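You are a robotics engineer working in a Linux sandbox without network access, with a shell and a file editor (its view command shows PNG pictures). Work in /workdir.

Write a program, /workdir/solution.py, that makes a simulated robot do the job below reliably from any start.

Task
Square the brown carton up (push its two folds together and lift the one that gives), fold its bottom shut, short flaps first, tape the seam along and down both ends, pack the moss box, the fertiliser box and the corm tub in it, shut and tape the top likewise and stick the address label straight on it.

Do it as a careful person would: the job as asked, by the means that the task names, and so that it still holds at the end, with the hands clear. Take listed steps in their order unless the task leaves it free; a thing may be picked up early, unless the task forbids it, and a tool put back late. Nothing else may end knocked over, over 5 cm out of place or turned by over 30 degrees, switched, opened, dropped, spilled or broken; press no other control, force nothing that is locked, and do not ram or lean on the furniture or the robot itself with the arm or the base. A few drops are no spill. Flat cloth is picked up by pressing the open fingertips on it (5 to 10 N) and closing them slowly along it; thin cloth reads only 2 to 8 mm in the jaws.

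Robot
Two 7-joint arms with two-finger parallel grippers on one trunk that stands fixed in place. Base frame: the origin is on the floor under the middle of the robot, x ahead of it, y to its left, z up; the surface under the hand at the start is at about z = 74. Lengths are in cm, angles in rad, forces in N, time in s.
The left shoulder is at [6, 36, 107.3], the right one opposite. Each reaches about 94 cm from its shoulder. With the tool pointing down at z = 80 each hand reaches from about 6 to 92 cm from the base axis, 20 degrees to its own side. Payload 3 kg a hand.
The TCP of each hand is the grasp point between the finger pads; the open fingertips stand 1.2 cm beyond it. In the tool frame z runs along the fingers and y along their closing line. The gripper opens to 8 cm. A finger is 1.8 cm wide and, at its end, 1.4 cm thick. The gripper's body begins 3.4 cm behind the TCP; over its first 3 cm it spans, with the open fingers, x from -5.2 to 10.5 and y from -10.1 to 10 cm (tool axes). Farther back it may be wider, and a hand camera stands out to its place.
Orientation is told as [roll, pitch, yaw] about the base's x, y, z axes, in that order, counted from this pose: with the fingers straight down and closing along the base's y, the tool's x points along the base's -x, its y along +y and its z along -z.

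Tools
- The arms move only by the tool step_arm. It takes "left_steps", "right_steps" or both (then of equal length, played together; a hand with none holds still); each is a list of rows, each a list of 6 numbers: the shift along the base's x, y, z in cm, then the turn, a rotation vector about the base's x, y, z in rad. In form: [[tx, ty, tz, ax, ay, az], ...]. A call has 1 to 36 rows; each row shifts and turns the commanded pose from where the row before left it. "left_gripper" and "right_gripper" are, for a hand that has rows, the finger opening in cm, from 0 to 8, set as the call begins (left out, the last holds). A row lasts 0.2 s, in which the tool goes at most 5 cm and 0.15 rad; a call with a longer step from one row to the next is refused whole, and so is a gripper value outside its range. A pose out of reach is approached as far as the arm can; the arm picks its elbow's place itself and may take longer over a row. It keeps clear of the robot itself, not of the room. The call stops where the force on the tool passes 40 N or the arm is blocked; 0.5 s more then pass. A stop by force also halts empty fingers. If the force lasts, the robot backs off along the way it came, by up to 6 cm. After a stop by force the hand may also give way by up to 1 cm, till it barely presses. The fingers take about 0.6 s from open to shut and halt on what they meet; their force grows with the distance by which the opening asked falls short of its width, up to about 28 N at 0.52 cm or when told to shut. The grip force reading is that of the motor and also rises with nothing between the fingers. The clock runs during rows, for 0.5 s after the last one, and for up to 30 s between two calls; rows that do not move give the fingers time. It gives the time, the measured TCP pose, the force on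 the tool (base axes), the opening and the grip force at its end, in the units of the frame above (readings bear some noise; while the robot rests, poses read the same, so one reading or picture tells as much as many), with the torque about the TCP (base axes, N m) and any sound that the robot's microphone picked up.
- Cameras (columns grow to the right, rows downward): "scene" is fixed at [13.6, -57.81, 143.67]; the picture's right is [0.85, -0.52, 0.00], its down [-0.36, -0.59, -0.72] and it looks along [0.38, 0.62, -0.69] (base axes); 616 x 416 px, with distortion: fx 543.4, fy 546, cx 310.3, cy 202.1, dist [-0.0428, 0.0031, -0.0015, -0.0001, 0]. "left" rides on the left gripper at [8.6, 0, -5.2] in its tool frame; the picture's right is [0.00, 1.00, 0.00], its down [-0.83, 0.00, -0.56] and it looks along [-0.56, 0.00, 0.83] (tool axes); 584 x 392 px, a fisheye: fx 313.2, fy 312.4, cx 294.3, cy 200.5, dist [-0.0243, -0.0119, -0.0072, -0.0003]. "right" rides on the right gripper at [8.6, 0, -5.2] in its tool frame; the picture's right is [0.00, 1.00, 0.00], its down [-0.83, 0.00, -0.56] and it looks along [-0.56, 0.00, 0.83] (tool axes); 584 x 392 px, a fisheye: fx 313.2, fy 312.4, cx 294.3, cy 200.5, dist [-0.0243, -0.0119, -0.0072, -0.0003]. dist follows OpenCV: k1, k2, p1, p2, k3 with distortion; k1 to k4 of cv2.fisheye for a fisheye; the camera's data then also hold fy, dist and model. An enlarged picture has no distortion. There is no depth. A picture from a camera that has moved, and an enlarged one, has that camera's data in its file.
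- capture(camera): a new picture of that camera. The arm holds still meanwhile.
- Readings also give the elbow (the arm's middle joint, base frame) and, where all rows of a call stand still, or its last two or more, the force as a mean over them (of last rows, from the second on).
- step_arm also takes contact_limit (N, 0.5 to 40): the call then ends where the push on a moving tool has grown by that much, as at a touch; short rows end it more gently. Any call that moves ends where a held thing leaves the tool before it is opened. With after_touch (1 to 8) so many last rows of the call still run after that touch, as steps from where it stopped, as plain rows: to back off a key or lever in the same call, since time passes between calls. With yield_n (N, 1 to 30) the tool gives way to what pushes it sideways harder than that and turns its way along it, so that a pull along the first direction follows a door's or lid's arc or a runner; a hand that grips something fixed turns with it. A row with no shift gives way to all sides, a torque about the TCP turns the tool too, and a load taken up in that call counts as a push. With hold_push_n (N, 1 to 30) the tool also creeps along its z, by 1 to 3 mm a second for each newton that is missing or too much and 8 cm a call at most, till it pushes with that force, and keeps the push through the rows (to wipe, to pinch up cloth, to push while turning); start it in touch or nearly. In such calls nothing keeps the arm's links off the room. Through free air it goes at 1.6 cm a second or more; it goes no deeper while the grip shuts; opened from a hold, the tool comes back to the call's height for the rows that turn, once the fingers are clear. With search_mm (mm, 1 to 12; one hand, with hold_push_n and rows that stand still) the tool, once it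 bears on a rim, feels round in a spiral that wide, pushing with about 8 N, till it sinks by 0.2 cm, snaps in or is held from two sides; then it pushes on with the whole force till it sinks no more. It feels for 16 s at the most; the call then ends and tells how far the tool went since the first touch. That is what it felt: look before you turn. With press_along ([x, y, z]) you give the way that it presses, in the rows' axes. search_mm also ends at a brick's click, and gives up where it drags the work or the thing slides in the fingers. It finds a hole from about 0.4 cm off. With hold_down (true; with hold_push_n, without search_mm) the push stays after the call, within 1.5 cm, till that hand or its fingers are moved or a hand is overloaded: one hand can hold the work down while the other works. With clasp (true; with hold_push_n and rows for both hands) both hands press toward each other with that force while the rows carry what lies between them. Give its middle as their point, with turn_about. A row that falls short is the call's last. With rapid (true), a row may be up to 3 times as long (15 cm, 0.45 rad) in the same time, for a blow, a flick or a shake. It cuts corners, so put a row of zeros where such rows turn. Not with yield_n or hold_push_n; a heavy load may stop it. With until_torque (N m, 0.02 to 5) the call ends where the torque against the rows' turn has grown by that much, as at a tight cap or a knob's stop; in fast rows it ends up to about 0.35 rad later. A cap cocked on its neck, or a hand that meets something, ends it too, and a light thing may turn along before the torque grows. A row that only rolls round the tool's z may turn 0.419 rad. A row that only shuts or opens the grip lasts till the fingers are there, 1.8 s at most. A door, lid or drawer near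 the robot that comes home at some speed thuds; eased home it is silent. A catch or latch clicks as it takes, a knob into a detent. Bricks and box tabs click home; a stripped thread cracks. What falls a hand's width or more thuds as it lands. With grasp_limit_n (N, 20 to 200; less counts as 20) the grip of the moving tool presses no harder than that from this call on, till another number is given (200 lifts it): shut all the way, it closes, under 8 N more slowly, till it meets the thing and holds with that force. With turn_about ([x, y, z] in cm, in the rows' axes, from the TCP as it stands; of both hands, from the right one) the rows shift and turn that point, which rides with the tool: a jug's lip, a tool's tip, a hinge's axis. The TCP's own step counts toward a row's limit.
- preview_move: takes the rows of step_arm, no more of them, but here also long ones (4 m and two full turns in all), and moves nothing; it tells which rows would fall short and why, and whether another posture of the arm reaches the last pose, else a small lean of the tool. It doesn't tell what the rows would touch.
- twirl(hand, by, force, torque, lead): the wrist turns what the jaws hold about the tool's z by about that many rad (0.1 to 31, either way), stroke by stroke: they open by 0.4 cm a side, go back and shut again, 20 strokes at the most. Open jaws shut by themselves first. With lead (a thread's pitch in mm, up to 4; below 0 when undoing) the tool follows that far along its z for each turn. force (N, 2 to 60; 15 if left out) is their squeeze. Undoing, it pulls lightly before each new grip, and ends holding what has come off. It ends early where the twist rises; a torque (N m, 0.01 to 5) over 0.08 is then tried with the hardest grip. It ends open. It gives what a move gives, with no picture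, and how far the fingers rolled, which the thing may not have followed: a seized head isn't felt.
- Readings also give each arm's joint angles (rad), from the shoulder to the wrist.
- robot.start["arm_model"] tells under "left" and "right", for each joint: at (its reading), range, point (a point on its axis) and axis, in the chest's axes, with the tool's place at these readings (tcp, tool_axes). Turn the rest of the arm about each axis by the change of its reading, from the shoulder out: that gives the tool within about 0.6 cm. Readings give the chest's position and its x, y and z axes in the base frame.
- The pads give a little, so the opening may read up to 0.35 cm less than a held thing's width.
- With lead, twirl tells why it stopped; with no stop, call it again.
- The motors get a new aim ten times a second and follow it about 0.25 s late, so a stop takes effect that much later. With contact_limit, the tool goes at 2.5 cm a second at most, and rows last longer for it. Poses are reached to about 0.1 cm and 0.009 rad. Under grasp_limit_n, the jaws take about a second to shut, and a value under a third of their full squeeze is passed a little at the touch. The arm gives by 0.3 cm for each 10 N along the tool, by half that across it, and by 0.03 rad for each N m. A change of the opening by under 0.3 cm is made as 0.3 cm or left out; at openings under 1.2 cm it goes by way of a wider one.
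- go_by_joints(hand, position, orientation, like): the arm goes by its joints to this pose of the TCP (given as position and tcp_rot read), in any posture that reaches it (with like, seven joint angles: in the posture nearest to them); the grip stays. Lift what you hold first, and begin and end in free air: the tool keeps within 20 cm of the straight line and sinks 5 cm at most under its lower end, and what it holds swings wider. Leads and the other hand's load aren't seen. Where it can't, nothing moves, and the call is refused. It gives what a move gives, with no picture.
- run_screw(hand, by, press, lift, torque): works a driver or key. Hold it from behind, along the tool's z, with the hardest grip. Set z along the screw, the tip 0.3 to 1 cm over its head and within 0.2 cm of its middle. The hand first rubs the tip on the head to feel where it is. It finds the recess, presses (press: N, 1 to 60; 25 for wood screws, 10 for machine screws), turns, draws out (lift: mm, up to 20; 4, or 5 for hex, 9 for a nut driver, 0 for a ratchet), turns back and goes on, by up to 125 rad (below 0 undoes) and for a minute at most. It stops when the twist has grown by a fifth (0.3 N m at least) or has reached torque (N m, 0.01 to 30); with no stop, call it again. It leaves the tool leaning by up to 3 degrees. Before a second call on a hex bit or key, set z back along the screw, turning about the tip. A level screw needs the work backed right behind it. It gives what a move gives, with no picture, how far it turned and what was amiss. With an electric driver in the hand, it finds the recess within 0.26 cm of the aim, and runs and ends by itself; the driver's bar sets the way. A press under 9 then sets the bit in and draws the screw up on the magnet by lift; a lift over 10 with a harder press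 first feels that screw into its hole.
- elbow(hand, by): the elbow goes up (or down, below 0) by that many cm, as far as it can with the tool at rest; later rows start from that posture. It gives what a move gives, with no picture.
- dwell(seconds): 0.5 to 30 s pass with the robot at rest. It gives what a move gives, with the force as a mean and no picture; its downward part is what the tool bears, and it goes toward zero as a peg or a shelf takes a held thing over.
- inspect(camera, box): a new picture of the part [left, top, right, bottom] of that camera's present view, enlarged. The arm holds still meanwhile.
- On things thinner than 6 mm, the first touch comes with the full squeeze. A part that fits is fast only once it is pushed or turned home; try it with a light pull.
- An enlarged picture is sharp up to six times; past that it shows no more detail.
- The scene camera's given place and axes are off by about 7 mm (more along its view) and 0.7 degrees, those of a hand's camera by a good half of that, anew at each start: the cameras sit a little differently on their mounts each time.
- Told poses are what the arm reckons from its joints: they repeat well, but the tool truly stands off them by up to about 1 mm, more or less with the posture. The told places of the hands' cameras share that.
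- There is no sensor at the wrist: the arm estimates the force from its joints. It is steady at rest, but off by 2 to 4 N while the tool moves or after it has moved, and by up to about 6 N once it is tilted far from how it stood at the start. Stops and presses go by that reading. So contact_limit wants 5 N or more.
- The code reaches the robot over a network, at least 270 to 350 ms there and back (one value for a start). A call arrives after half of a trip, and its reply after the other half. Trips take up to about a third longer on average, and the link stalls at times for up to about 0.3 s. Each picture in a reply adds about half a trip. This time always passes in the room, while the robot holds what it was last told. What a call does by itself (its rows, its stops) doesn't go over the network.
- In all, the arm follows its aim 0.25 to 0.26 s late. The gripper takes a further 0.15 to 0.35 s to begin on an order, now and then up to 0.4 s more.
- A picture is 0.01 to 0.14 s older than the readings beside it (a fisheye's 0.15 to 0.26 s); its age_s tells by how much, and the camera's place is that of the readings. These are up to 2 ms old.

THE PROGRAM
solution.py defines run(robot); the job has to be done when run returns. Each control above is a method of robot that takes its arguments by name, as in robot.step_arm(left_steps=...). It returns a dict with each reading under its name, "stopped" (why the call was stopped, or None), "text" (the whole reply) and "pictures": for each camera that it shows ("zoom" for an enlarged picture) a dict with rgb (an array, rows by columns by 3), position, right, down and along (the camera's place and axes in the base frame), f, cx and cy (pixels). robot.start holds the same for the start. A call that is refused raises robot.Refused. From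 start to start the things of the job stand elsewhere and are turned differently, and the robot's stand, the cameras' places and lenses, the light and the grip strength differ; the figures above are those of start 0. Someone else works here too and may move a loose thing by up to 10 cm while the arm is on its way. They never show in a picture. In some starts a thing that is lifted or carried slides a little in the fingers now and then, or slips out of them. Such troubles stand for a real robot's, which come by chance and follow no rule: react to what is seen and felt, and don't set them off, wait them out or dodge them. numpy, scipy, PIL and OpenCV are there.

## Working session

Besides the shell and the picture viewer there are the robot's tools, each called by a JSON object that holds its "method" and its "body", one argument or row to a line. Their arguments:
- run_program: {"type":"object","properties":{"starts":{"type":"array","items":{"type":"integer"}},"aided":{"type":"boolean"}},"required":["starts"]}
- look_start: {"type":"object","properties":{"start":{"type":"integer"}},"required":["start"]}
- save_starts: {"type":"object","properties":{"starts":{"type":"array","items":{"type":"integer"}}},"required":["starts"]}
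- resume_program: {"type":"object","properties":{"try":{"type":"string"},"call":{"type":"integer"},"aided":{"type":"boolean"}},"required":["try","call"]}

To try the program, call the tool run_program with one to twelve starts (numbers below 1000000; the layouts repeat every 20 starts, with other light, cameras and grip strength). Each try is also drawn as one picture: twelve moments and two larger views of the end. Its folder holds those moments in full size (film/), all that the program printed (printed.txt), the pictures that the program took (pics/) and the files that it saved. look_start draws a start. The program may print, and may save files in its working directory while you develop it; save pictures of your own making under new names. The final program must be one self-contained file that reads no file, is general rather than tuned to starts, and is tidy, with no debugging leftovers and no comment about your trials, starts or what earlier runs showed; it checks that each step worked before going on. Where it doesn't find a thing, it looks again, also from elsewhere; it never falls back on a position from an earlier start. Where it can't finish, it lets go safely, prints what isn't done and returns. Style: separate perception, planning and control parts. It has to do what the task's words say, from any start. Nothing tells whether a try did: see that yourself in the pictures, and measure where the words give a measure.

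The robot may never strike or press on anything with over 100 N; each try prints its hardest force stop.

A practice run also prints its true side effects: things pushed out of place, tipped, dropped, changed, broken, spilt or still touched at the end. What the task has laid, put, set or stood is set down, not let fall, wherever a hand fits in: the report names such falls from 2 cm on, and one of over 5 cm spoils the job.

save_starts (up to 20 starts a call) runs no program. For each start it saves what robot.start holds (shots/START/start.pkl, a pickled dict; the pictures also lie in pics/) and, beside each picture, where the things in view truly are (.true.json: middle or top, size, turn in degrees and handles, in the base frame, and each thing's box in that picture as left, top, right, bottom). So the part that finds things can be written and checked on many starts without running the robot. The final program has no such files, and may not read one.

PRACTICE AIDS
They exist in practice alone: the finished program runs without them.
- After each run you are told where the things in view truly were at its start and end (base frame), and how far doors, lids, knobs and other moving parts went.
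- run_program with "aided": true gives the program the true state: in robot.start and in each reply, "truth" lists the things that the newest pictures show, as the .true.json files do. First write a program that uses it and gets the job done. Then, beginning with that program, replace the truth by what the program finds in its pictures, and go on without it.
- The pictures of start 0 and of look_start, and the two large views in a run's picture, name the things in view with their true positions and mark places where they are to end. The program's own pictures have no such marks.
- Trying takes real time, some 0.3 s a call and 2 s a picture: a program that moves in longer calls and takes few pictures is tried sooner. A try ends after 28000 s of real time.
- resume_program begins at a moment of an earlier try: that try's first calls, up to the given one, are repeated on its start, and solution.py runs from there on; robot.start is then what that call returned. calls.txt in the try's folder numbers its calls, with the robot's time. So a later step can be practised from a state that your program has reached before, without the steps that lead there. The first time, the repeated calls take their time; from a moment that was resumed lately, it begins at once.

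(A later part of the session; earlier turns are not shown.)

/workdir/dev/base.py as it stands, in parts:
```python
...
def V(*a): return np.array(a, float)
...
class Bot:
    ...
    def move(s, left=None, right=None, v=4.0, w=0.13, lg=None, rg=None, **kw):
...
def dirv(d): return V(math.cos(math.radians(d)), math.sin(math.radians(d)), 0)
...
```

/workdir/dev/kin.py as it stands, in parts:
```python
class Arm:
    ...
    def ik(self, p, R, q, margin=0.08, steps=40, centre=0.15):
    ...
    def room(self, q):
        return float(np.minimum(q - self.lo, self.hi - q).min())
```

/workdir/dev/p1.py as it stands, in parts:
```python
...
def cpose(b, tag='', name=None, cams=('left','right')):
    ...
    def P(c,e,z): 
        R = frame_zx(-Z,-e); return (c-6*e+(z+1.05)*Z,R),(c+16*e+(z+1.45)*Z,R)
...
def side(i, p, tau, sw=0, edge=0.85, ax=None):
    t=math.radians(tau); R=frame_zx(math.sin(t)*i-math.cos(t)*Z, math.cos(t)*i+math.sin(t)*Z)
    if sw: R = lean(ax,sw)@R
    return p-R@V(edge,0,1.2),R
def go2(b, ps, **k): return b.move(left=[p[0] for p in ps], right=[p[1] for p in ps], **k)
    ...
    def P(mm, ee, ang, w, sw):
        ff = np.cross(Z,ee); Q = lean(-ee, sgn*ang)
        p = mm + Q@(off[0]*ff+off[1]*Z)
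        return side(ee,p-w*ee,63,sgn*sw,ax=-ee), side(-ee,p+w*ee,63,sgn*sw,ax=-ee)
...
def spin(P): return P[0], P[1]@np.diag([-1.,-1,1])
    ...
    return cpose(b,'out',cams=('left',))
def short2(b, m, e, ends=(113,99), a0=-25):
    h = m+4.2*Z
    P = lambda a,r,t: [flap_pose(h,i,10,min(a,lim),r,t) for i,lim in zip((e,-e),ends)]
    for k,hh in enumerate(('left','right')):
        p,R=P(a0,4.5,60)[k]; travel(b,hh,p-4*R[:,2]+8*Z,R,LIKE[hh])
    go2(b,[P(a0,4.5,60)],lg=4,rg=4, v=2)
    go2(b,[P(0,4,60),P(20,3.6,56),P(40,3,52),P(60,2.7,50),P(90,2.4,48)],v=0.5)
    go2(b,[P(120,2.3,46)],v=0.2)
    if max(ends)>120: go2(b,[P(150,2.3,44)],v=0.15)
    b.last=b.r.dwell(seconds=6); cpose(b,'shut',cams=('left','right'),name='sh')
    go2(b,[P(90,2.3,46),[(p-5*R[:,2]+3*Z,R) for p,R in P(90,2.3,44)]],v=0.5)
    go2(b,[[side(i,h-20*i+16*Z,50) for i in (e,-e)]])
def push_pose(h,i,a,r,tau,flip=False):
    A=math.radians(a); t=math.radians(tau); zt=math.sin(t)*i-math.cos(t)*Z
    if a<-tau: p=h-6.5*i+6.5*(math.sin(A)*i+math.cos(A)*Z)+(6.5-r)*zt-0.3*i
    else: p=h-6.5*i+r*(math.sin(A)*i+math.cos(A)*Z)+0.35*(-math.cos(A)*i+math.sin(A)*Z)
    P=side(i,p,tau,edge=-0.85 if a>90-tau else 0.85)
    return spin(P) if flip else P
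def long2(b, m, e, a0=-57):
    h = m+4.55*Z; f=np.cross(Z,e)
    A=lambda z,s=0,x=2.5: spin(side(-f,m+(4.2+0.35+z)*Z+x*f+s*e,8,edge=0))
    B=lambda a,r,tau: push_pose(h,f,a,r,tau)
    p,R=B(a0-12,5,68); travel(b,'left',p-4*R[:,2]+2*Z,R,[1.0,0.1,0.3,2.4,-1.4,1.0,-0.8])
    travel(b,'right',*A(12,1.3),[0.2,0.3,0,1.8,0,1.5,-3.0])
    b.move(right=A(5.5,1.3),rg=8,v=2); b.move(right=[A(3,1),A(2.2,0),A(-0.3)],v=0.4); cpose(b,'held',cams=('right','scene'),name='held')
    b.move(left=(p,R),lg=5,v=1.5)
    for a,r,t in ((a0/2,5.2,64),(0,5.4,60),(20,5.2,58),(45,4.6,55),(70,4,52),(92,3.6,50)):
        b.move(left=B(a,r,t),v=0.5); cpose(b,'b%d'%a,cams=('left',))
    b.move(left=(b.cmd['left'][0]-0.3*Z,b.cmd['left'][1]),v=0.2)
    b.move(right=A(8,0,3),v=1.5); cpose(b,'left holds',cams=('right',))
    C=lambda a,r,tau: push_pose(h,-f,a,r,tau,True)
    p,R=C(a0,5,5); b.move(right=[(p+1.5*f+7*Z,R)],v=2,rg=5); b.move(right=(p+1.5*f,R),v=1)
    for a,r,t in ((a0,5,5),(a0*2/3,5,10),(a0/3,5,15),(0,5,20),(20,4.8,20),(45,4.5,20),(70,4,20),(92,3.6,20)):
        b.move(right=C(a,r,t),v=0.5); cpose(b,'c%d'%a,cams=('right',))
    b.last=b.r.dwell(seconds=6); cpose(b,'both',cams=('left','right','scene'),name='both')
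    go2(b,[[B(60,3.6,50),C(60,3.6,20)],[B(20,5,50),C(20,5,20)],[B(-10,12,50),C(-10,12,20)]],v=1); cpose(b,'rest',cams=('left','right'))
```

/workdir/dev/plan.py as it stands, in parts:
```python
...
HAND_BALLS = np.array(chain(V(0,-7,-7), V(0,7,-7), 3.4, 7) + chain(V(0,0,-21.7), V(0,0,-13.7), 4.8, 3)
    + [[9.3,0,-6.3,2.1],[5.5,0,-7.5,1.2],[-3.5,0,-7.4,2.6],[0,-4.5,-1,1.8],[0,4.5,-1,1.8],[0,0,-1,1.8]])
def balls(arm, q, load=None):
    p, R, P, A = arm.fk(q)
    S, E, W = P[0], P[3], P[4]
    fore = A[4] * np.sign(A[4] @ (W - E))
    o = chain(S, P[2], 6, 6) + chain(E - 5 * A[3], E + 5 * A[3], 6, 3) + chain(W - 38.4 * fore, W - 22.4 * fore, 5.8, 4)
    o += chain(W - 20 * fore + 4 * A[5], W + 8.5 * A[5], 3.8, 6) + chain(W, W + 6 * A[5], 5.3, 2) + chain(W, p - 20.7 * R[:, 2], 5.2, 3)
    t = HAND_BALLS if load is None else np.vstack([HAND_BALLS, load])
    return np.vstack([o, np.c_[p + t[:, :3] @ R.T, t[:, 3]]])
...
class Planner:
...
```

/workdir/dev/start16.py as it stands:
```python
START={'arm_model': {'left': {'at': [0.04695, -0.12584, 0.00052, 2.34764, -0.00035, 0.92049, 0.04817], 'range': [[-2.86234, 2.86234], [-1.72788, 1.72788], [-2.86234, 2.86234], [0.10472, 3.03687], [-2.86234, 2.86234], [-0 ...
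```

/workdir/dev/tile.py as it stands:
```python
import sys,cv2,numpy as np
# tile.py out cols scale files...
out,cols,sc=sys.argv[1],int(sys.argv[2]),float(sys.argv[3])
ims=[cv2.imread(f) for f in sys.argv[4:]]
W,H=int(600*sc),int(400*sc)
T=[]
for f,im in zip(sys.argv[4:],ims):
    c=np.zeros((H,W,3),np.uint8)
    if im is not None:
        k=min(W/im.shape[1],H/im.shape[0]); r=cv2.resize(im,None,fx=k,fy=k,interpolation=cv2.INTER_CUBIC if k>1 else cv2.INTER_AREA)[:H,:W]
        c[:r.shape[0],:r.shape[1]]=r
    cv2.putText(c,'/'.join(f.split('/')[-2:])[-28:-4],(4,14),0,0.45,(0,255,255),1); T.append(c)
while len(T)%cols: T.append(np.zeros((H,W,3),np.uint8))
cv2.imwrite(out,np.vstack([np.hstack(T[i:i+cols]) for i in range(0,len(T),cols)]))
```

```bash
cd /workdir; ./lg | grep -v '^   m' | sed -E 's/(BBF|FBF|LBF|RBF|BW|LW|RW)=[0-9.]+ //g'; rm -f /tmp/a.png; ./pv 3 0.7 sh s2 held both; tail -3 $(./last)/calls.txt | cut -c1-200
```

```text
   travel left 2 2 dq 0.01 [0.2, 0.2, 0.3, 2.2, 1.5, 0.9, 0.8]
   travel right 2 1 dq 0.16 [0.4, 0.0, -0.8, 2.5, 1.1, 1.3, 0.6]
## shut C[57.0, -5.7, 78.7] y-87.0 t90 BTF=-56.5 FTF=-63.4 LTF=4.8  FL [-0.1, 0.3, 0.7] FR [2.5, 0.4, 0.4]
## short C[57.0, -5.7, 78.7] y-87.0 t90 BTF=-56.5 FTF=-58 LTF=4.8  FL [0.0, -1.9, -2.0] FR [1.6, 1.0, 0.4]
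   travel left 2 2 dq 0.02 [1.0, 0.3, 0.3, 2.4, -1.7, 1.2, -0.5]
   travel right 2 1 dq 0.01 [0.4, 0.2, 0.1, 2.1, 0.1, 1.0, -2.7]
## held C[53.9, -5.7, 78.7] y-58.0 t90 BTF=-58.4 FTF=-90.5 LTF=4.8  FL [0.1, -2.3, -0.4] FR [3.8, 0.4, 10.5]
## b-28 C[54.2, -5.8, 78.7] y-54.0 t88 BTF=-59.4 FTF=-90.9 LTF=12.2  FL [-5.0, -1.4, -0.7] FR [3.4, -3.1, 8.3]
## b0 C[54.3, -6.0, 78.7] y-50.0 t84 BTF=-56.7 FTF=-87.2 LTF=18  FL [-4.7, -1.4, -0.3] FR [3.9, -2.5, 6.6]
## b20 C[54.4, -6.0, 78.7] y-50.0 t84 BTF=-56.7 FTF=-86.4 LTF=27.7  FL [-6.5, -0.1, 3.4] FR [5.2, -1.7, 6.7]
SHORT left 3.0 0.053 t: 654.1
left_position: [43.32, -6.48, 88.27]
left_tcp_rot: [0.004, 1.013, -3.085]
left_ft_force: [-6.3, -0.5, 3.4]
left_moment: [0.34, 0.34, 0.19]
left_opening: 5.05
left_grip_force: 1.4
left_joint angles: [0.827, 0.344, 0.202, 2.281, -1.716, 0.906, -0.632]
left_elbow: [17.11, 21.4, 134.29]
left ha
 t=654.1 
    l [43.32, -6.48, 88.27] [0.004, 1.013, -3.085] F [-6.3, -0.5, 3.4] op 5.05 1.4 q [0.83, 0.34, 0.2, 2.28, -1.72, 0.91, -0.63]
    r [53.21, -6.05, 84.55] [-0.016, -0.129, -3.096] F [5.1, -1.7, 6.8] op 7.98 0.1 q [0.44, 0.43, 0.12, 2.1, 0.04, 0.72, -2.68]
340 652.5 s step_arm
341 652.9 s capture
342 654.1 s step_arm
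```

```bash
cd /workdir; ls $(./last) $(./last)/film; sed -n '305,325p' $(./last)/calls.txt; python3 dev/tile.py /tmp/b.png 4 0.5 $(./last)/film/*.png
```

```text
/workdir/runs/048_start16:
calls.txt
film
film.png
held_right.png
held_scene.png
log.txt
pics
printed.txt
s2_left.png
s2_right.png
s2_scene.png
sh_left.png
sh_right.png
solution.py

/workdir/runs/048_start16/film:
00_414s.png
01_439s.png
02_463s.png
03_487s.png
04_514s.png
05_544s.png
06_544s.png
07_573s.png
08_604s.png
09_621s.png
10_643s.png
11_654s.png
305 579.4 s step_arm
306 581.5 s step_arm
307 581.9 s capture
308 582.5 s capture
309 584.7 s step_arm
310 588.7 s go_by_joints
311 592.6 s go_by_joints
312 593.8 s step_arm
313 596.5 s go_by_joints
314 597.5 s step_arm
315 599.8 s step_arm
316 604.2 s step_arm
317 606.1 s step_arm
318 613.0 s dwell
319 613.4 s capture
320 614.0 s capture
321 618.5 s step_arm
322 620.1 s step_arm
323 620.5 s capture
324 621.1 s capture
325 621.7 s capture
```

View /tmp/b.png

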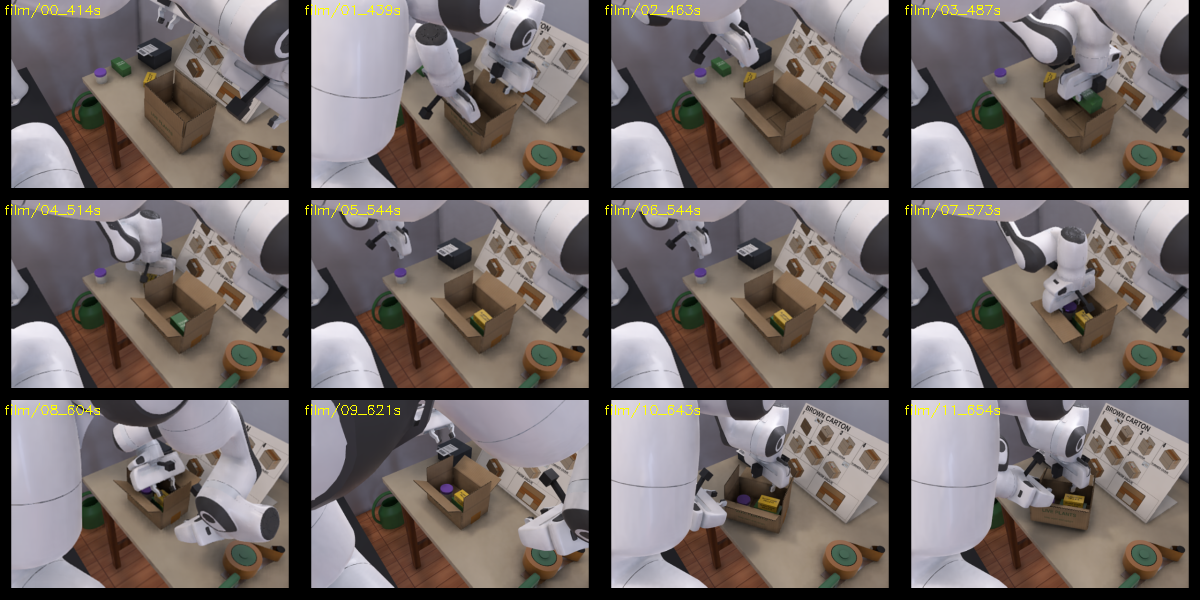

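```bash
cd /workdir; cat > dev/r2.py <<'E'
def run(robot):
    try: main(Bot(robot), robot)
    except Abort: pass
def main(b, robot):
    m=V(50.35,-18.1,78.7); e=dirv(-94)
    b.pl=Planner(START); b.pl.boxes['carton']=(m+3*Z,np.column_stack([e,np.cross(Z,e),Z]),V(10.5,12,8))
    b.move(left=(V(50,0,108),b.cmd['left'][1]))
    cpose(b,'pre',cams=('scene',))
    short2(b,m,e)
    m,e,t=cpose(b,'short',cams=('scene','left','right'),name='s2')
    b.pl.boxes['carton']=(m+1.5*Z,np.column_stack([e,np.cross(Z,e),Z]),V(10.5,12,6))
    long2(b,m,e)
E
sed -i 's/p,R=P(a0,4.5,60)\[k\]; travel(b,hh,p-4\*R\[:,2\]+8\*Z,R,LIKE\[hh\])/p,R=P(a0,4.5,60)[k]; travel(b,hh,p-4*R[:,2]+8*Z,R,LIKE[hh]); cpose(b,hh,cams=("scene",))/' dev/p1.py; ./mkr
```

```text
(no output)
```

{"method": "resume_program", "body": {
  "try": "047_start16",
  "call": 308,
  "aided": true
}}

```text
start 16: the program ran to its end; ended at 657 s after 38 calls; force stops 0; side effects: carton back top is still touched; carton right top is still touched; carton left top is still touched; picture: runs/049_start16/film.png
truly, at the start (base frame, cm): brown carton middle [46.3, -8.7, 74.2], turned -107.0 degrees; moss box middle [50.7, 20.8, 76.0], turned -178.0 degrees; brown carton inside top [42.5, -7.5, 80.8], turned -107.0 degrees; fertiliser box middle [50.4, 8.2, 75.5], turned 41.0 degrees; corm tub middle [40.1, 19.6, 76.6], turned 119.0 degrees; address label middle [63.3, 18.0, 81.5], turned -85.0 degrees; brown carton back top flap middle [50.1, -23.4, 75.0], turned to 0.0 degrees (shut 90.0, open 0.0); brown carton right top flap middle [48.7, -26.6, 74.4], turned to -0.0 degrees (shut 90.0, open 0.0); brown carton back wall middle [42.6, -21.1, 75.0], turned to 178.0 degrees (shut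 90.0, open 0.0); label feeder middle [67.2, 18.3, 77.7], turned -85.0 degrees; brown carton front top flap middle [53.9, -11.0, 74.2], turned to 0.0 degrees (shut 90.0, open 0.0); brown carton right wall middle [41.5, -24.5, 74.4], turned to 2.0 degrees (shut 90.0, open 0.0); brown carton left top flap middle [54.5, -7.5, 74.8], turned to 0.0 degrees (shut 90.0, open 0.0); green tape gun middle [51.8, -42.9, 76.9], turned 2.0 degrees; brown carton left wall middle [47.3, -5.3, 74.8], turned to 2.0 degrees (shut 90.0, open 0.0); brown carton back bottom flap middle [35.0, -18.8, 75.0], turned to 0.0 degrees (shut 90.0, open 0.0)
truly, at the end (base frame, cm): brown carton middle [57.6, -17.1, 78.7], turned -94.0 degrees; moss box middle [50.6, -20.5, 77.0], turned 172.0 degrees; brown carton inside top [50.8, -16.5, 75.1], turned -94.0 degrees; fertiliser box middle [50.8, -20.7, 80.5], turned -95.0 degrees; corm tub middle [50.5, -12.4, 77.7], turned -153.0 degrees; address label middle [63.3, 18.0, 81.5], turned -85.0 degrees; brown carton back top flap middle [45.4, -16.3, 87.2], turned to 11.0 degrees (shut 90.0, open 0.0); brown carton right top flap middle [50.6, -23.5, 83.1], turned to 92.3 degrees (shut 90.0, open 0.0); brown carton front top flap middle [60.8, -17.3, 84.9], turned to -57.8 degrees (shut 90.0, open 0.0); brown carton back wall middle [44.3, -16.3, 79.4], turned to 91.0 degrees (shut 90.0, open 0.0); brown carton left top flap middle [51.9, -9.6, 84.4], turned to 68.9 degrees (shut 90.0, open 0.0); brown carton front bottom flap middle [54.1, -16.8, 74.3], turned to 90.0 degrees (shut 90.0, open 0.0); brown carton right wall middle [50.2, -26.8, 79.1], turned to 89.0 degrees (shut 90.0, open 0.0); brown carton back bottom flap middle [47.4, -16.5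, 74.7], turned to 89.9 degrees (shut 90.0, open 0.0); brown carton left bottom flap middle [51.3, -9.8, 74.9], turned to 89.7 degrees (shut 90.0, open 0.0); brown carton left wall middle [51.7, -6.5, 79.1], turned to 89.0 degrees (shut 90.0, open 0.0)
truly, parts that move: brown carton back top flap turns from 90 (shut) to 0 (open) degrees: 0 at the start, -56.7 to 11 on the way, 11 at the end; brown carton right top flap turns from 90 (shut) to 0 (open) degrees: -0 at the start, -0 to 92.3 on the way, 92.3 at the end; brown carton back wall turns from 90 (shut) to 0 (open) degrees: 178 at the start, 90.9 to 178 on the way, 91 at the end; brown carton front top flap turns from 90 (shut) to 0 (open) degrees: 0 at the start, -57.9 to 0 on the way, -57.8 at the end; brown carton right wall turns from 90 (shut) to 0 (open) degrees: 2 at the start, 2 to 89.1 on the way, 89 at the end; brown carton left top flap turns from 90 (shut) to 0 (open) degrees: 0 at the start, 0 to 99.4 on the way, 68.9 at the end; brown carton left wall turns from 90 (shut) to 0 (open) degrees: 2 at the start, 2 to 89.1 on the way, 89 at the end; brown carton back bottom flap turns from 90 (shut) to 0 (open) degrees: 0 at the start, 0 to 90 on the way, 89.9 at the end
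```

```bash
cd /workdir; ./lg | grep -v '^   m' | sed -E 's/(BBF|FBF|LBF|RBF|BW|LW|RW)=[0-9.]+ //g'; rm -f /tmp/a.png; ./pv 3 0.7 sh s2 held both; tail -3 $(./last)/calls.txt | cut -c1-200
```

```text
## pre C[57.0, -18.4, 78.7] y-94.0 t90 BTF=-56.7 FTF=-57.9 LTF=1.4  FL [-0.9, -1.5, -0.3] FR [0.5, -1.6, 1.0]
   travel left 3 2 dq 0.04 [0.2, 0.2, 0.3, 2.2, 1.5, 0.9, 0.8]
## left C[57.0, -18.4, 78.7] y-94.0 t90 BTF=-56.7 FTF=-57.9 LTF=1.4  FL [0.1, 1.7, 0.0] FR [0.8, -0.5, 0.0]
   travel right 2 1 dq 0.18 [0.4, 0.0, -0.8, 2.5, 1.1, 1.3, 0.6]
## right C[57.0, -18.4, 78.7] y-94.0 t90 BTF=-56.7 FTF=-57.9 LTF=1.4  FL [1.3, 1.2, -0.6] FR [3.1, -0.8, -0.9]
## shut C[57.1, -18.6, 78.7] y-95.0 t90 BTF=-56.6 FTF=-57.9 LTF=99.4 RTF=91.2  FL [-0.2, -0.4, 5.9] FR [3.1, 0.1, 5.2]
## short C[57.1, -18.6, 78.7] y-95.0 t90 BTF=-56.6 FTF=-57.9 LTF=58.2 RTF=53.2  FL [-0.4, -0.6, -1.5] FR [2.3, -0.5, -0.3]
   travel left 3 3 dq 0.01 [1.0, 0.5, 0.3, 2.1, -1.7, 1.2, -0.6]
   travel right 2 1 dq 0.19 [0.3, 0.1, 0.0, 2.3, 0.1, 0.9, -2.8]
## held C[57.4, -17.1, 78.7] y-94.0 t90 BTF=-56.6 FTF=-57.8 LTF=68.7 RTF=91.4  FL [-0.9, -1.7, -1.1] FR [0.1, -3.9, 8.3]
## b-28 C[57.4, -17.1, 78.7] y-94.0 t90 BTF=-30.3 FTF=-57.8 LTF=68.9 RTF=91.6  FL [-2.1, -2.3, -1.5] FR [1.1, -3.3, 7.9]
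## b0 C[57.4, -17.1, 78.7] y-94.0 t90 BTF=-1.6 FTF=-57.8 LTF=68.6 RTF=91.3  FL [-3.2, -1.6, -0.8] FR [1.7, -3.1, 7.2]
## b20 C[57.5, -17.1, 78.7] y-94.0 t88 BTF=10.8 FTF=-57.8 LTF=68.7 RTF=91.7  FL [-8.7, -2.0, 1.8] FR [6.7, -3.9, 6.9]
SHORT left 2.62 0.045 t: 657.0
left_position: [43.86, -17.71, 88.25]
left_tcp_rot: [-0.01, 1.005, 3.055]
left_ft_force: [-9.0, -2.0, 1.7]
left_moment: [0.35, -0.03, 0.16]
left_opening: 4.99
left_grip_force: 0.1
left_joint angles: [0.876, 0.536, 0.239, 1.983, -1.698, 0.895, -0.796]
left_elbow: [19.21, 17.1, 130.41]
left h
 t=657.0 
    l [43.86, -17.71, 88.25] [-0.01, 1.005, 3.055] F [-9.0, -2.0, 1.7] op 4.99 0.1 q [0.88, 0.54, 0.24, 1.98, -1.7, 0.9, -0.8]
    r [53.41, -18.55, 84.43] [-0.004, -0.131, 3.059] F [7.0, -4.5, 6.6] op 7.9 0.1 q [0.47, 0.31, -0.12, 2.29, 0.16, 0.66, -2.84]
344 655.1 s step_arm
345 655.5 s capture
346 657.0 s step_arm
```

```bash
cd /workdir; python3 - <<'E'
s=open('dev/p1.py').read()
s=s.replace("ends=(113,99)","ends=(121,106)")
s=s.replace("""    go2(b,[P(0,4,60),P(20,3.6,56),P(40,3,52),P(60,2.7,50),P(90,2.4,48)],v=0.5)
    go2(b,[P(120,2.3,46)],v=0.2)
    if max(ends)>120: go2(b,[P(150,2.3,44)],v=0.15)
""","""    go2(b,[P(0,4,60),P(20,3.6,56),P(40,3.3,52),P(60,3.3,50),P(90,3.3,50)],v=0.5)
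    go2(b,[P(125,3.3,50)],v=0.2)
""")
s=s.replace("go2(b,[P(90,2.3,46),[(p-5*R[:,2]+3*Z,R) for p,R in P(90,2.3,44)]],v=0.5)\n    go2(b,[[side(i,h-20","go2(b,[P(90,3.3,50),P(50,3.3,50),[(p-3*R[:,2]+1*Z,R) for p,R in P(50,3.3,50)]],v=0.8)\n    go2(b,[[side(i,h-20")
s=s.replace("*A(12,1.3)","*A(12,0.2)").replace("b.move(right=A(5.5,1.3),rg=8,v=2); b.move(right=[A(3,1),A(2.2,0),A(-0.3)],v=0.4)","b.move(right=A(5.5,0.2),rg=8,v=2); b.move(right=[A(3,0.2),A(1.5,0),A(-0.3)],v=0.4)")
open('dev/p1.py','w').write(s)
E
./mkr
```

```text
(no output)
```

{"method": "resume_program", "body": {
  "try": "047_start16",
  "call": 308,
  "aided": true
}}

```text
start 16: the program ran to its end; ended at 657 s after 38 calls; force stops 0; side effects: carton left top is still touched; carton back top is still touched; carton right top is still touched; picture: runs/050_start16/film.png
truly, at the start (base frame, cm): brown carton middle [46.3, -8.7, 74.2], turned -107.0 degrees; moss box middle [50.7, 20.8, 76.0], turned -178.0 degrees; brown carton inside top [42.5, -7.5, 80.8], turned -107.0 degrees; fertiliser box middle [50.4, 8.2, 75.5], turned 41.0 degrees; corm tub middle [40.1, 19.6, 76.6], turned 119.0 degrees; address label middle [63.3, 18.0, 81.5], turned -85.0 degrees; brown carton back top flap middle [50.1, -23.4, 75.0], turned to 0.0 degrees (shut 90.0, open 0.0); brown carton right top flap middle [48.7, -26.6, 74.4], turned to -0.0 degrees (shut 90.0, open 0.0); brown carton back wall middle [42.6, -21.1, 75.0], turned to 178.0 degrees (shut 90.0, open 0.0); label feeder middle [67.2, 18.3, 77.7], turned -85.0 degrees; brown carton front top flap middle [53.9, -11.0, 74.2], turned to 0.0 degrees (shut 90.0, open 0.0); brown carton right wall middle [41.5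, -24.5, 74.4], turned to 2.0 degrees (shut 90.0, open 0.0); brown carton left top flap middle [54.5, -7.5, 74.8], turned to 0.0 degrees (shut 90.0, open 0.0); green tape gun middle [51.8, -42.9, 76.9], turned 2.0 degrees; brown carton left wall middle [47.3, -5.3, 74.8], turned to 2.0 degrees (shut 90.0, open 0.0); brown carton back bottom flap middle [35.0, -18.8, 75.0], turned to 0.0 degrees (shut 90.0, open 0.0)
truly, at the end (base frame, cm): brown carton middle [57.1, -19.5, 78.7], turned -96.0 degrees; moss box middle [50.1, -22.8, 76.7], turned 170.0 degrees; brown carton inside top [50.5, -18.8, 74.8], turned -96.0 degrees; fertiliser box middle [50.0, -22.9, 80.2], turned -97.0 degrees; corm tub middle [50.1, -14.6, 77.3], turned -155.0 degrees; address label middle [63.3, 18.0, 81.5], turned -85.0 degrees; brown carton back top flap middle [45.2, -18.4, 86.3], turned to 23.8 degrees (shut 90.0, open 0.0); brown carton left top flap middle [51.3, -12.1, 82.8], turned to 92.4 degrees (shut 90.0, open 0.0); brown carton front top flap middle [59.9, -19.8, 85.1], turned to -57.8 degrees (shut 90.0, open 0.0); brown carton right top flap middle [49.7, -25.7, 82.8], turned to 91.4 degrees (shut 90.0, open 0.0); brown carton back wall middle [43.8, -18.3, 78.7], turned to 90.9 degrees (shut 90.0, open 0.0); brown carton front bottom flap middle [53.8, -19.2, 74.2], turned to 90.0 degrees (shut 90.0, open 0.0); brown carton left wall middle [51.6, -8.8, 78.7], turned to 89.1 degrees (shut 90.0, open 0.0); brown carton back bottom flap middle [47.1, -18.6, 74.2], turned to 89.9 degrees (shut 90.0, open 0.0); brown carton left bottom flap middle [51.3, -12.1, 74.5], turned to 89.6 degrees (shut 90.0, open 0.0); brown carton right wall middle [49.4, -29.0, 78.7], turned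 to 89.1 degrees (shut 90.0, open 0.0)
truly, parts that move: brown carton back top flap turns from 90 (shut) to 0 (open) degrees: 0 at the start, -56.7 to 23.8 on the way, 23.8 at the end; brown carton right top flap turns from 90 (shut) to 0 (open) degrees: -0 at the start, -0 to 99.3 on the way, 91.4 at the end; brown carton back wall turns from 90 (shut) to 0 (open) degrees: 178 at the start, 90.9 to 178 on the way, 90.9 at the end; brown carton front top flap turns from 90 (shut) to 0 (open) degrees: 0 at the start, -57.9 to 0 on the way, -57.8 at the end; brown carton right wall turns from 90 (shut) to 0 (open) degrees: 2 at the start, 2 to 89.1 on the way, 89.1 at the end; brown carton left top flap turns from 90 (shut) to 0 (open) degrees: 0 at the start, 0 to 113.1 on the way, 92.4 at the end; brown carton left wall turns from 90 (shut) to 0 (open) degrees: 2 at the start, 2 to 89.1 on the way, 89.1 at the end; brown carton back bottom flap turns from 90 (shut) to 0 (open) degrees: 0 at the start, 0 to 90 on the way, 89.9 at the end
```

```bash
cd /workdir; ./lg | grep -v '^   m' | sed -E 's/(BBF|FBF|LBF|RBF|BW|LW|RW)=[0-9.]+ //g'; rm -f /tmp/a.png; ./pv 3 0.7 sh s2 held both; tail -3 $(./last)/calls.txt | cut -c1-200
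```

```text
## pre C[57.0, -18.4, 78.7] y-94.0 t90 BTF=-56.7 FTF=-57.9 LTF=1.4  FL [-0.9, -1.5, -0.3] FR [0.5, -1.6, 1.0]
   travel left 3 2 dq 0.05 [0.2, 0.2, 0.3, 2.2, 1.5, 0.9, 0.8]
## left C[57.0, -18.4, 78.7] y-94.0 t90 BTF=-56.7 FTF=-57.9 LTF=1.4  FL [0.4, 1.0, -0.3] FR [-0.1, 0.0, -0.4]
   travel right 2 1 dq 0.15 [0.4, 0.0, -0.8, 2.5, 1.1, 1.3, 0.6]
## right C[57.0, -18.4, 78.7] y-94.0 t90 BTF=-56.7 FTF=-57.9 LTF=1.4  FL [0.9, 0.2, -0.3] FR [2.0, 0.8, -0.8]
## shut C[57.0, -18.6, 78.7] y-95.0 t90 BTF=-56.6 FTF=-57.8 LTF=113.1 RTF=99.3  FL [0.1, -1.2, 4.0] FR [2.2, 0.4, 7.4]
## short C[57.0, -18.6, 78.7] y-95.0 t90 BTF=-56.6 FTF=-57.8 LTF=66.8 RTF=58.3  FL [-0.4, -0.5, -1.8] FR [2.2, -0.5, -0.5]
   travel left 3 3 dq 0.02 [1.0, 0.5, 0.3, 2.1, -1.7, 1.2, -0.6]
   travel right 2 1 dq 0.18 [0.3, 0.1, 0.0, 2.3, 0.1, 0.9, -2.8]
## held C[57.1, -19.5, 78.7] y-96.0 t90 BTF=-56.5 FTF=-57.8 LTF=92 RTF=91.1  FL [-1.1, -1.1, -1.0] FR [1.6, 0.8, 5.6]
## b-28 C[57.1, -19.5, 78.7] y-96.0 t90 BTF=-30.7 FTF=-57.8 LTF=92.3 RTF=91.4  FL [-1.7, -1.2, -2.1] FR [3.2, 0.2, 4.8]
## b0 C[57.1, -19.5, 78.7] y-96.0 t90 BTF=-2.4 FTF=-57.8 LTF=92.3 RTF=91.4  FL [-3.5, -2.0, -0.9] FR [2.9, 0.1, 5.1]
## b20 C[57.1, -19.5, 78.7] y-96.0 t90 BTF=18 FTF=-57.8 LTF=92.3 RTF=91.4  FL [-2.8, -2.2, 0.5] FR [2.3, 0.2, 4.8]
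SHORT left 2.01 0.039 t: 656.6
left_position: [44.38, -17.61, 88.22]
left_tcp_rot: [0.009, 0.998, 3.063]
left_ft_force: [-2.9, -1.8, 2.6]
left_moment: [0.29, 0.15, 0.03]
left_opening: 4.99
left_grip_force: 0.1
left_joint angles: [0.843, 0.538, 0.26, 1.983, -1.717, 0.88, -0.792]
left_elbow: [19.7, 17.39, 130.4]
left hand 
 t=656.6 
    l [44.38, -17.61, 88.22] [0.009, 0.998, 3.063] F [-2.9, -1.8, 2.6] op 4.99 0.1 q [0.84, 0.54, 0.26, 1.98, -1.72, 0.88, -0.79]
    r [53.0, -18.38, 84.23] [0.003, -0.142, 3.061] F [1.8, 0.1, 5.1] op 7.98 0.0 q [0.47, 0.32, -0.12, 2.3, 0.15, 0.67, -2.83]
344 654.7 s step_arm
345 655.1 s capture
346 656.6 s step_arm
```

```bash
cd /workdir; cat > /tmp/c4.py <<'E'
import sys; sys.path.insert(0,'/workdir/dev')
for f in ('base','kin','plan','start16','p1','g'): exec(open(f'/workdir/dev/{f}.py').read())
print=_print
pl=Planner(START)
def gap(ql,qr):
    a=balls(pl.arm['left'],V(*ql)); c=balls(pl.arm['right'],V(*qr))
    d=np.linalg.norm(a[:,None,:3]-c[None,:,:3],axis=2)-a[:,None,3]-c[None,:,3]
    i=np.unravel_index(d.argmin(),d.shape); return round(d.min(),1),(int(i[0])-27,int(i[1])-27)
print(gap([0.84, 0.54, 0.26, 1.98, -1.72, 0.88, -0.79],[0.47, 0.32, -0.12, 2.3, 0.15, 0.67, -2.83]))
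print(gap([.88,.39,-.13,2.08,1.71,.56,.94],[.45,-.25,.08,2.28,-.65,1.15,-2.51]))
print(len(balls(pl.arm['left'],np.zeros(7))),len(HAND_BALLS))
for m in (V(50,-18,78.7),V(40,-12,78.7),V(40,-30,78.7),V(56,-27,78.7)):
  e=-Y;f=X;h=m+4.55*Z
  for ta in (8,20):
   qr,ok=pl.arm['right'].ik(*spin(side(-f,m+4.3*Z+2.5*f,ta,edge=0)),[0.2,0.3,0,1.8,0,1.5,-3.0],centre=0.05)
   for tb in (55,65,75):
    o=[]
    for a,r in ((24,5),(45,4.6),(70,4),(92,3.6)):
        ql,ok=pl.arm['left'].ik(*push_pose(h,f,a,r,tb),[1.0,0.3,0.3,2.4,-1.7,1.2,-0.5],centre=0.05)
        o.append((gap(ql,qr)[0].item(),bool(ok),round(pl.arm['left'].room(ql),2)))
    print(m[:2],ta,tb,o)
E
python3 /tmp/c4.py
```

```text
(np.float64(-0.3), (7, -7))
(np.float64(5.3), (7, 10))
40 16
[ 50. -18.] 8 55 [(0.3, True, 1.09), (-1.3, True, 1.13), (-1.0, True, 1.11), (-0.7, True, 1.08)]
[ 50. -18.] 8 65 [(1.3, True, 1.09), (0.4, True, 1.12), (1.9, True, 1.08), (2.1, True, 1.05)]
[ 50. -18.] 8 75 [(1.2, True, 1.04), (1.5, True, 1.01), (2.9, True, 0.99), (3.7, True, 0.98)]
[ 50. -18.] 20 55 [(3.5, True, 1.09), (2.0, True, 1.13), (2.8, True, 1.11), (1.9, True, 1.08)]
[ 50. -18.] 20 65 [(5.0, True, 1.09), (3.5, True, 1.12), (4.3, True, 1.08), (3.6, True, 1.05)]
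[ 50. -18.] 20 75 [(4.9, True, 1.04), (4.2, True, 1.01), (4.5, True, 0.99), (4.5, True, 0.98)]
[ 40. -12.] 8 55 [(-0.2, True, 0.77), (-1.2, True, 0.8), (-1.3, True, 0.82), (-1.2, True, 0.83)]
[ 40. -12.] 8 65 [(0.7, True, 0.78), (-0.2, True, 0.79), (1.5, True, 0.82), (2.1, True, 0.83)]
[ 40. -12.] 8 75 [(0.6, True, 0.78), (1.0, True, 0.8), (2.5, True, 0.83), (3.7, True, 0.84)]
[ 40. -12.] 20 55 [(3.0, True, 0.77), (1.7, True, 0.8), (2.8, True, 0.82), (1.9, True, 0.83)]
[ 40. -12.] 20 65 [(4.6, True, 0.78), (3.0, True, 0.79), (4.2, True, 0.82), (3.6, True, 0.83)]
[ 40. -12.] 20 75 [(4.9, True, 0.78), (4.2, True, 0.8), (4.5, True, 0.83), (4.5, True, 0.84)]
[ 40. -30.] 8 55 [(0.0, True, 0.95), (-0.8, True, 0.95), (0.2, True, 0.91), (0.3, True, 0.88)]
[ 40. -30.] 8 65 [(1.3, True, 0.91), (0.0, True, 0.91), (1.5, True, 0.87), (2.1, True, 0.84)]
[ 40. -30.] 8 75 [(1.5, True, 0.89), (1.6, True, 0.86), (2.8, True, 0.82), (3.7, True, 0.79)]
[ 40. -30.] 20 55 [(2.7, True, 0.95), (1.7, True, 0.95), (2.8, True, 0.91), (1.9, True, 0.88)]
[ 40. -30.] 20 65 [(3.7, True, 0.91), (3.4, True, 0.91), (4.3, True, 0.87), (3.6, True, 0.84)]
[ 40. -30.] 20 75 [(2.5, True, 0.89), (3.8, True, 0.86), (4.5, True, 0.82), (4.5, True, 0.79)]
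[ 56. -27.] 8 55 [(0.1, True, 0.9), (-0.8, True, 0.87), (-0.3, True, 0.82), (0.4, True, 0.79)]
[ 56. -27.] 8 65 [(1.3, True, 0.87), (0.1, True, 0.85), (1.6, True, 0.81), (2.1, True, 0.78)]
[ 56. -27.] 8 75 [(1.5, True, 0.86), (1.6, True, 0.82), (2.9, True, 0.77), (3.7, True, 0.74)]
[ 56. -27.] 20 55 [(3.4, True, 0.9), (1.8, True, 0.87), (2.8, True, 0.82), (1.9, True, 0.79)]
[ 56. -27.] 20 65 [(5.1, True, 0.87), (3.4, True, 0.85), (4.3, True, 0.81), (3.7, True, 0.78)]
[ 56. -27.] 20 75 [(4.9, True, 0.86), (4.2, True, 0.82), (4.5, True, 0.77), (4.5, True, 0.74)]
```

```bash
cd /workdir; python3 - <<'E'
s=open('dev/p1.py').read()
s=s.replace("x*f+s*e,8,edge=0))","x*f+s*e,18,edge=-0.85))").replace("A=lambda z,s=0,x=2.5","A=lambda z,s=0,x=3")
s=s.replace("((a0/2,5.2,64),(0,5.4,60),(20,5.2,58),(45,4.6,55),(70,4,52),(92,3.6,50))","((a0/2,5.2,70),(0,5.4,70),(20,5.2,70),(45,4.6,70),(70,4,68),(92,3.6,64))")
s=s.replace("B(a0-12,5,68)","B(a0-12,5,72)").replace("B(60,3.6,50)","B(60,3.6,64)").replace("B(20,5,50)","B(20,5,64)").replace("B(-10,12,50)","B(-10,12,55)")
s=s.replace("b.move(right=A(8,0,3),v=1.5)","b.move(right=A(8,0,4),v=1.5)")
open('dev/p1.py','w').write(s)
s=open('dev/r2.py').read()
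s=s.replace("    b.move(left=(V(50,0,108),b.cmd['left'][1]))\n    cpose(b,'pre',cams=('scene',))\n    short2(b,m,e)\n","")
open('dev/r2.py','w').write(s)
E
grep -n . $(./last)/calls.txt | sed -n '315,335p' | tr '\n' ' '; ./mkr
```

```text
315:315 597.6 s go_by_joints 316:316 598.6 s step_arm 317:317 599.0 s capture 318:318 601.3 s step_arm 319:319 606.0 s step_arm 320:320 608.7 s step_arm 321:321 615.6 s dwell 322:322 615.9 s capture 323:323 616.5 s capture 324:324 619.9 s step_arm 325:325 621.6 s step_arm 326:326 622.0 s capture 327:327 622.5 s capture 328:328 623.1 s capture 329:329 626.2 s go_by_joints 330:330 629.0 s go_by_joints 331:331 630.6 s go_by_joints 332:332 631.8 s step_arm 333:333 637.6 s go_by_joints 334:334 638.7 s step_arm 335:335 640.5 s step_arm 
```

{"method": "resume_program", "body": {
  "try": "050_start16",
  "call": 328,
  "aided": true
}}

```text
start 16: the program ran to its end; ended at 705 s after 54 calls; force stops 0; side effects: none; picture: runs/051_start16/film.png
truly, at the start (base frame, cm): brown carton middle [46.3, -8.7, 74.2], turned -107.0 degrees; moss box middle [50.7, 20.8, 76.0], turned -178.0 degrees; brown carton inside top [42.5, -7.5, 80.8], turned -107.0 degrees; fertiliser box middle [50.4, 8.2, 75.5], turned 41.0 degrees; corm tub middle [40.1, 19.6, 76.6], turned 119.0 degrees; address label middle [63.3, 18.0, 81.5], turned -85.0 degrees; brown carton back top flap middle [50.1, -23.4, 75.0], turned to 0.0 degrees (shut 90.0, open 0.0); brown carton right top flap middle [48.7, -26.6, 74.4], turned to -0.0 degrees (shut 90.0, open 0.0); brown carton back wall middle [42.6, -21.1, 75.0], turned to 178.0 degrees (shut 90.0, open 0.0); label feeder middle [67.2, 18.3, 77.7], turned -85.0 degrees; brown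 carton front top flap middle [53.9, -11.0, 74.2], turned to 0.0 degrees (shut 90.0, open 0.0); brown carton right wall middle [41.5, -24.5, 74.4], turned to 2.0 degrees (shut 90.0, open 0.0); brown carton left top flap middle [54.5, -7.5, 74.8], turned to 0.0 degrees (shut 90.0, open 0.0); green tape gun middle [51.8, -42.9, 76.9], turned 2.0 degrees; brown carton left wall middle [47.3, -5.3, 74.8], turned to 2.0 degrees (shut 90.0, open 0.0); brown carton back bottom flap middle [35.0, -18.8, 75.0], turned to 0.0 degrees (shut 90.0, open 0.0)
truly, at the end (base frame, cm): brown carton middle [56.5, -18.6, 78.7], turned -95.0 degrees; fertiliser box middle [49.5, -22.2, 80.2], turned -95.0 degrees; address label middle [63.3, 18.0, 81.5], turned -85.0 degrees; brown carton back top flap middle [45.7, -17.9, 85.5], turned to 48.6 degrees (shut 90.0, open 0.0); brown carton front top flap middle [54.4, -18.4, 85.8], turned to 41.0 degrees (shut 90.0, open 0.0); brown carton back wall middle [43.2, -17.7, 78.7], turned to 90.9 degrees (shut 90.0, open 0.0); brown carton right top flap middle [49.3, -25.0, 83.1], turned to 87.0 degrees (shut 90.0, open 0.0); brown carton left top flap middle [50.5, -11.3, 83.1], turned to 86.4 degrees (shut 90.0, open 0.0); brown carton right wall middle [49.0, -28.3, 78.7], turned to 89.1 degrees (shut 90.0, open 0.0); brown carton front bottom flap middle [53.2, -18.3, 74.2], turned to 90.0 degrees (shut 90.0, open 0.0); brown carton right bottom flap middle [49.3, -25.0, 74.5], turned to 89.6 degrees (shut 90.0, open 0.0); brown carton left bottom flap middle [50.5, -11.3, 74.5], turned to 89.6 degrees (shut 90.0, open 0.0); carton leaflet middle [80.7, -12.3, 87.3], turned -92.0 degrees; green tape gun middle [51.9, -43.1, 76.9],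 turned 2.0 degrees; label feeder middle [67.2, 18.3, 77.7], turned -85.0 degrees; square post middle [61.7, -59.5, 83.2], turned -90.0 degrees
truly, parts that move: brown carton back top flap turns from 90 (shut) to 0 (open) degrees: 0 at the start, -56.7 to 90 on the way, 48.6 at the end; brown carton right top flap turns from 90 (shut) to 0 (open) degrees: -0 at the start, -0 to 99.3 on the way, 87 at the end; brown carton back wall turns from 90 (shut) to 0 (open) degrees: 178 at the start, 90.9 to 178 on the way, 90.9 at the end; brown carton front top flap turns from 90 (shut) to 0 (open) degrees: 0 at the start, -57.9 to 83.4 on the way, 41 at the end; brown carton right wall turns from 90 (shut) to 0 (open) degrees: 2 at the start, 2 to 89.1 on the way, 89.1 at the end; brown carton left top flap turns from 90 (shut) to 0 (open) degrees: 0 at the start, 0 to 113.1 on the way, 86.4 at the end; brown carton left wall turns from 90 (shut) to 0 (open) degrees: 2 at the start, 2 to 89.1 on the way, 89.1 at the end; brown carton back bottom flap turns from 90 (shut) to 0 (open) degrees: 0 at the start, 0 to 90 on the way, 90 at the end
```

```bash
cd /workdir; ./lg | grep -v '^   m' | sed -E 's/(BBF|FBF|LBF|RBF|BW|LW|RW)=[0-9.]+ //g'; rm -f /tmp/a.png; ./pv 3 0.7 s2 held both; tail -3 $(./last)/calls.txt | cut -c1-200
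```

```text
## short C[57.0, -18.6, 78.7] y-95.0 t90 BTF=-56.6 FTF=-57.8 LTF=66.8 RTF=58.3  FL [-0.7, -0.4, -1.7] FR [1.6, -0.6, 0.0]
   travel left 4 3 dq 0.01 [1.1, 0.5, 0.3, 2.1, -1.8, 1.3, -0.5]
   travel right 2 1 dq 0.03 [0.3, 0.1, 0.0, 2.1, 0.1, 1.2, -2.8]
## held C[57.1, -18.6, 78.7] y-95.0 t90 BTF=-56.6 FTF=-57.8 LTF=91 RTF=91  FL [-1.2, 0.4, -1.8] FR [1.6, 0.7, 5.4]
## b-28 C[57.1, -18.6, 78.7] y-95.0 t90 BTF=-29.5 FTF=-57.8 LTF=91.1 RTF=91.1  FL [-1.9, -1.3, -1.8] FR [2.2, -0.1, 5.1]
## b0 C[57.1, -18.6, 78.7] y-95.0 t90 FTF=-57.8 LTF=91.2 RTF=91.2  FL [-3.0, -1.9, -1.3] FR [0.8, -1.2, 5.0]
## b20 C[57.1, -18.6, 78.7] y-95.0 t90 BTF=19.4 FTF=-57.8 LTF=91.3 RTF=91.2  FL [-3.2, -1.9, 0.7] FR [0.4, -0.9, 5.2]
## b45 C[57.3, -18.6, 78.7] y-95.0 t88 BTF=40.6 FTF=-57.8 LTF=92 RTF=91.9  FL [-6.7, -0.8, 0.3] FR [5.0, -2.7, 4.7]
## b70 C[57.6, -18.7, 78.7] y-95.0 t90 BTF=61.5 FTF=-57.6 LTF=90.7 RTF=90.7  FL [-2.3, -4.4, 6.7] FR [2.4, -1.9, 5.7]
## b92 C[57.6, -18.7, 78.7] y-95.0 t90 BTF=83.8 FTF=-57.6 LTF=90.6 RTF=90.6  FL [-2.0, -3.2, 7.0] FR [2.0, -2.0, 6.0]
## left holds C[57.6, -18.7, 78.7] y-95.0 t90 BTF=89.4 FTF=-57 LTF=89.6 RTF=89.6  FL [-1.0, -2.5, 6.7] FR [0.7, -3.1, -1.1]
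## c-57 C[57.2, -18.6, 78.7] y-94.0 t90 BTF=90 FTF=-53.7 LTF=89.6 RTF=89.6  FL [-0.2, -1.8, 5.5] FR [3.9, -1.3, 3.8]
## c-38 C[57.2, -18.6, 78.7] y-94.0 t90 BTF=90 FTF=-35.2 LTF=89.6 RTF=89.6  FL [0.2, -1.8, 5.3] FR [4.7, -1.7, 0.3]
## c-19 C[57.2, -18.6, 78.8] y-94.0 t90 BTF=90 FTF=-18.1 LTF=89.6 RTF=89.6  FL [0.4, -2.1, 5.2] FR [3.8, -3.0, -0.8]
## c0 C[57.2, -18.6, 78.8] y-94.0 t90 BTF=90 FTF=1.7 LTF=89.6 RTF=89.6  FL [1.1, -1.8, 5.1] FR [2.8, -1.8, 1.3]
## c20 C[57.2, -18.6, 78.8] y-94.0 t90 BTF=90 FTF=21.3 LTF=89.6 RTF=89.6  FL [1.3, -1.7, 5.2] FR [4.1, -2.7, 0.2]
## c45 C[57.2, -18.6, 78.8] y-94.0 t90 BTF=90 FTF=44.8 LTF=89.6 RTF=89.6  FL [1.3, -1.6, 5.7] FR [5.8, -2.0, 1.8]
## c70 C[57.2, -18.6, 78.7] y-94.0 t90 BTF=90 FTF=67.1 LTF=89.6 RTF=89.6  FL [1.3, -1.7, 5.5] FR [-0.8, -0.7, 7.6]
## c92 C[56.2, -18.6, 78.7] y-95.0 t90 BTF=90 FTF=82.2 LTF=89.6 RTF=89.6  FL [1.2, -1.6, 5.0] FR [8.5, -2.4, 7.3]
## both C[56.2, -18.6, 78.7] y-95.0 t90 BTF=90 FTF=83.4 LTF=89.7 RTF=89.6  FL [1.1, -1.7, 5.5] FR [8.3, -2.4, 6.5]
## rest C[56.5, -18.6, 78.7] y-95.0 t90 BTF=48.6 FTF=41 LTF=86.4 RTF=87  FL [0.5, -1.4, -0.6] FR [1.3, -1.6, 0.1]
380 703.9 s step_arm
381 704.3 s capture
382 704.9 s capture
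```

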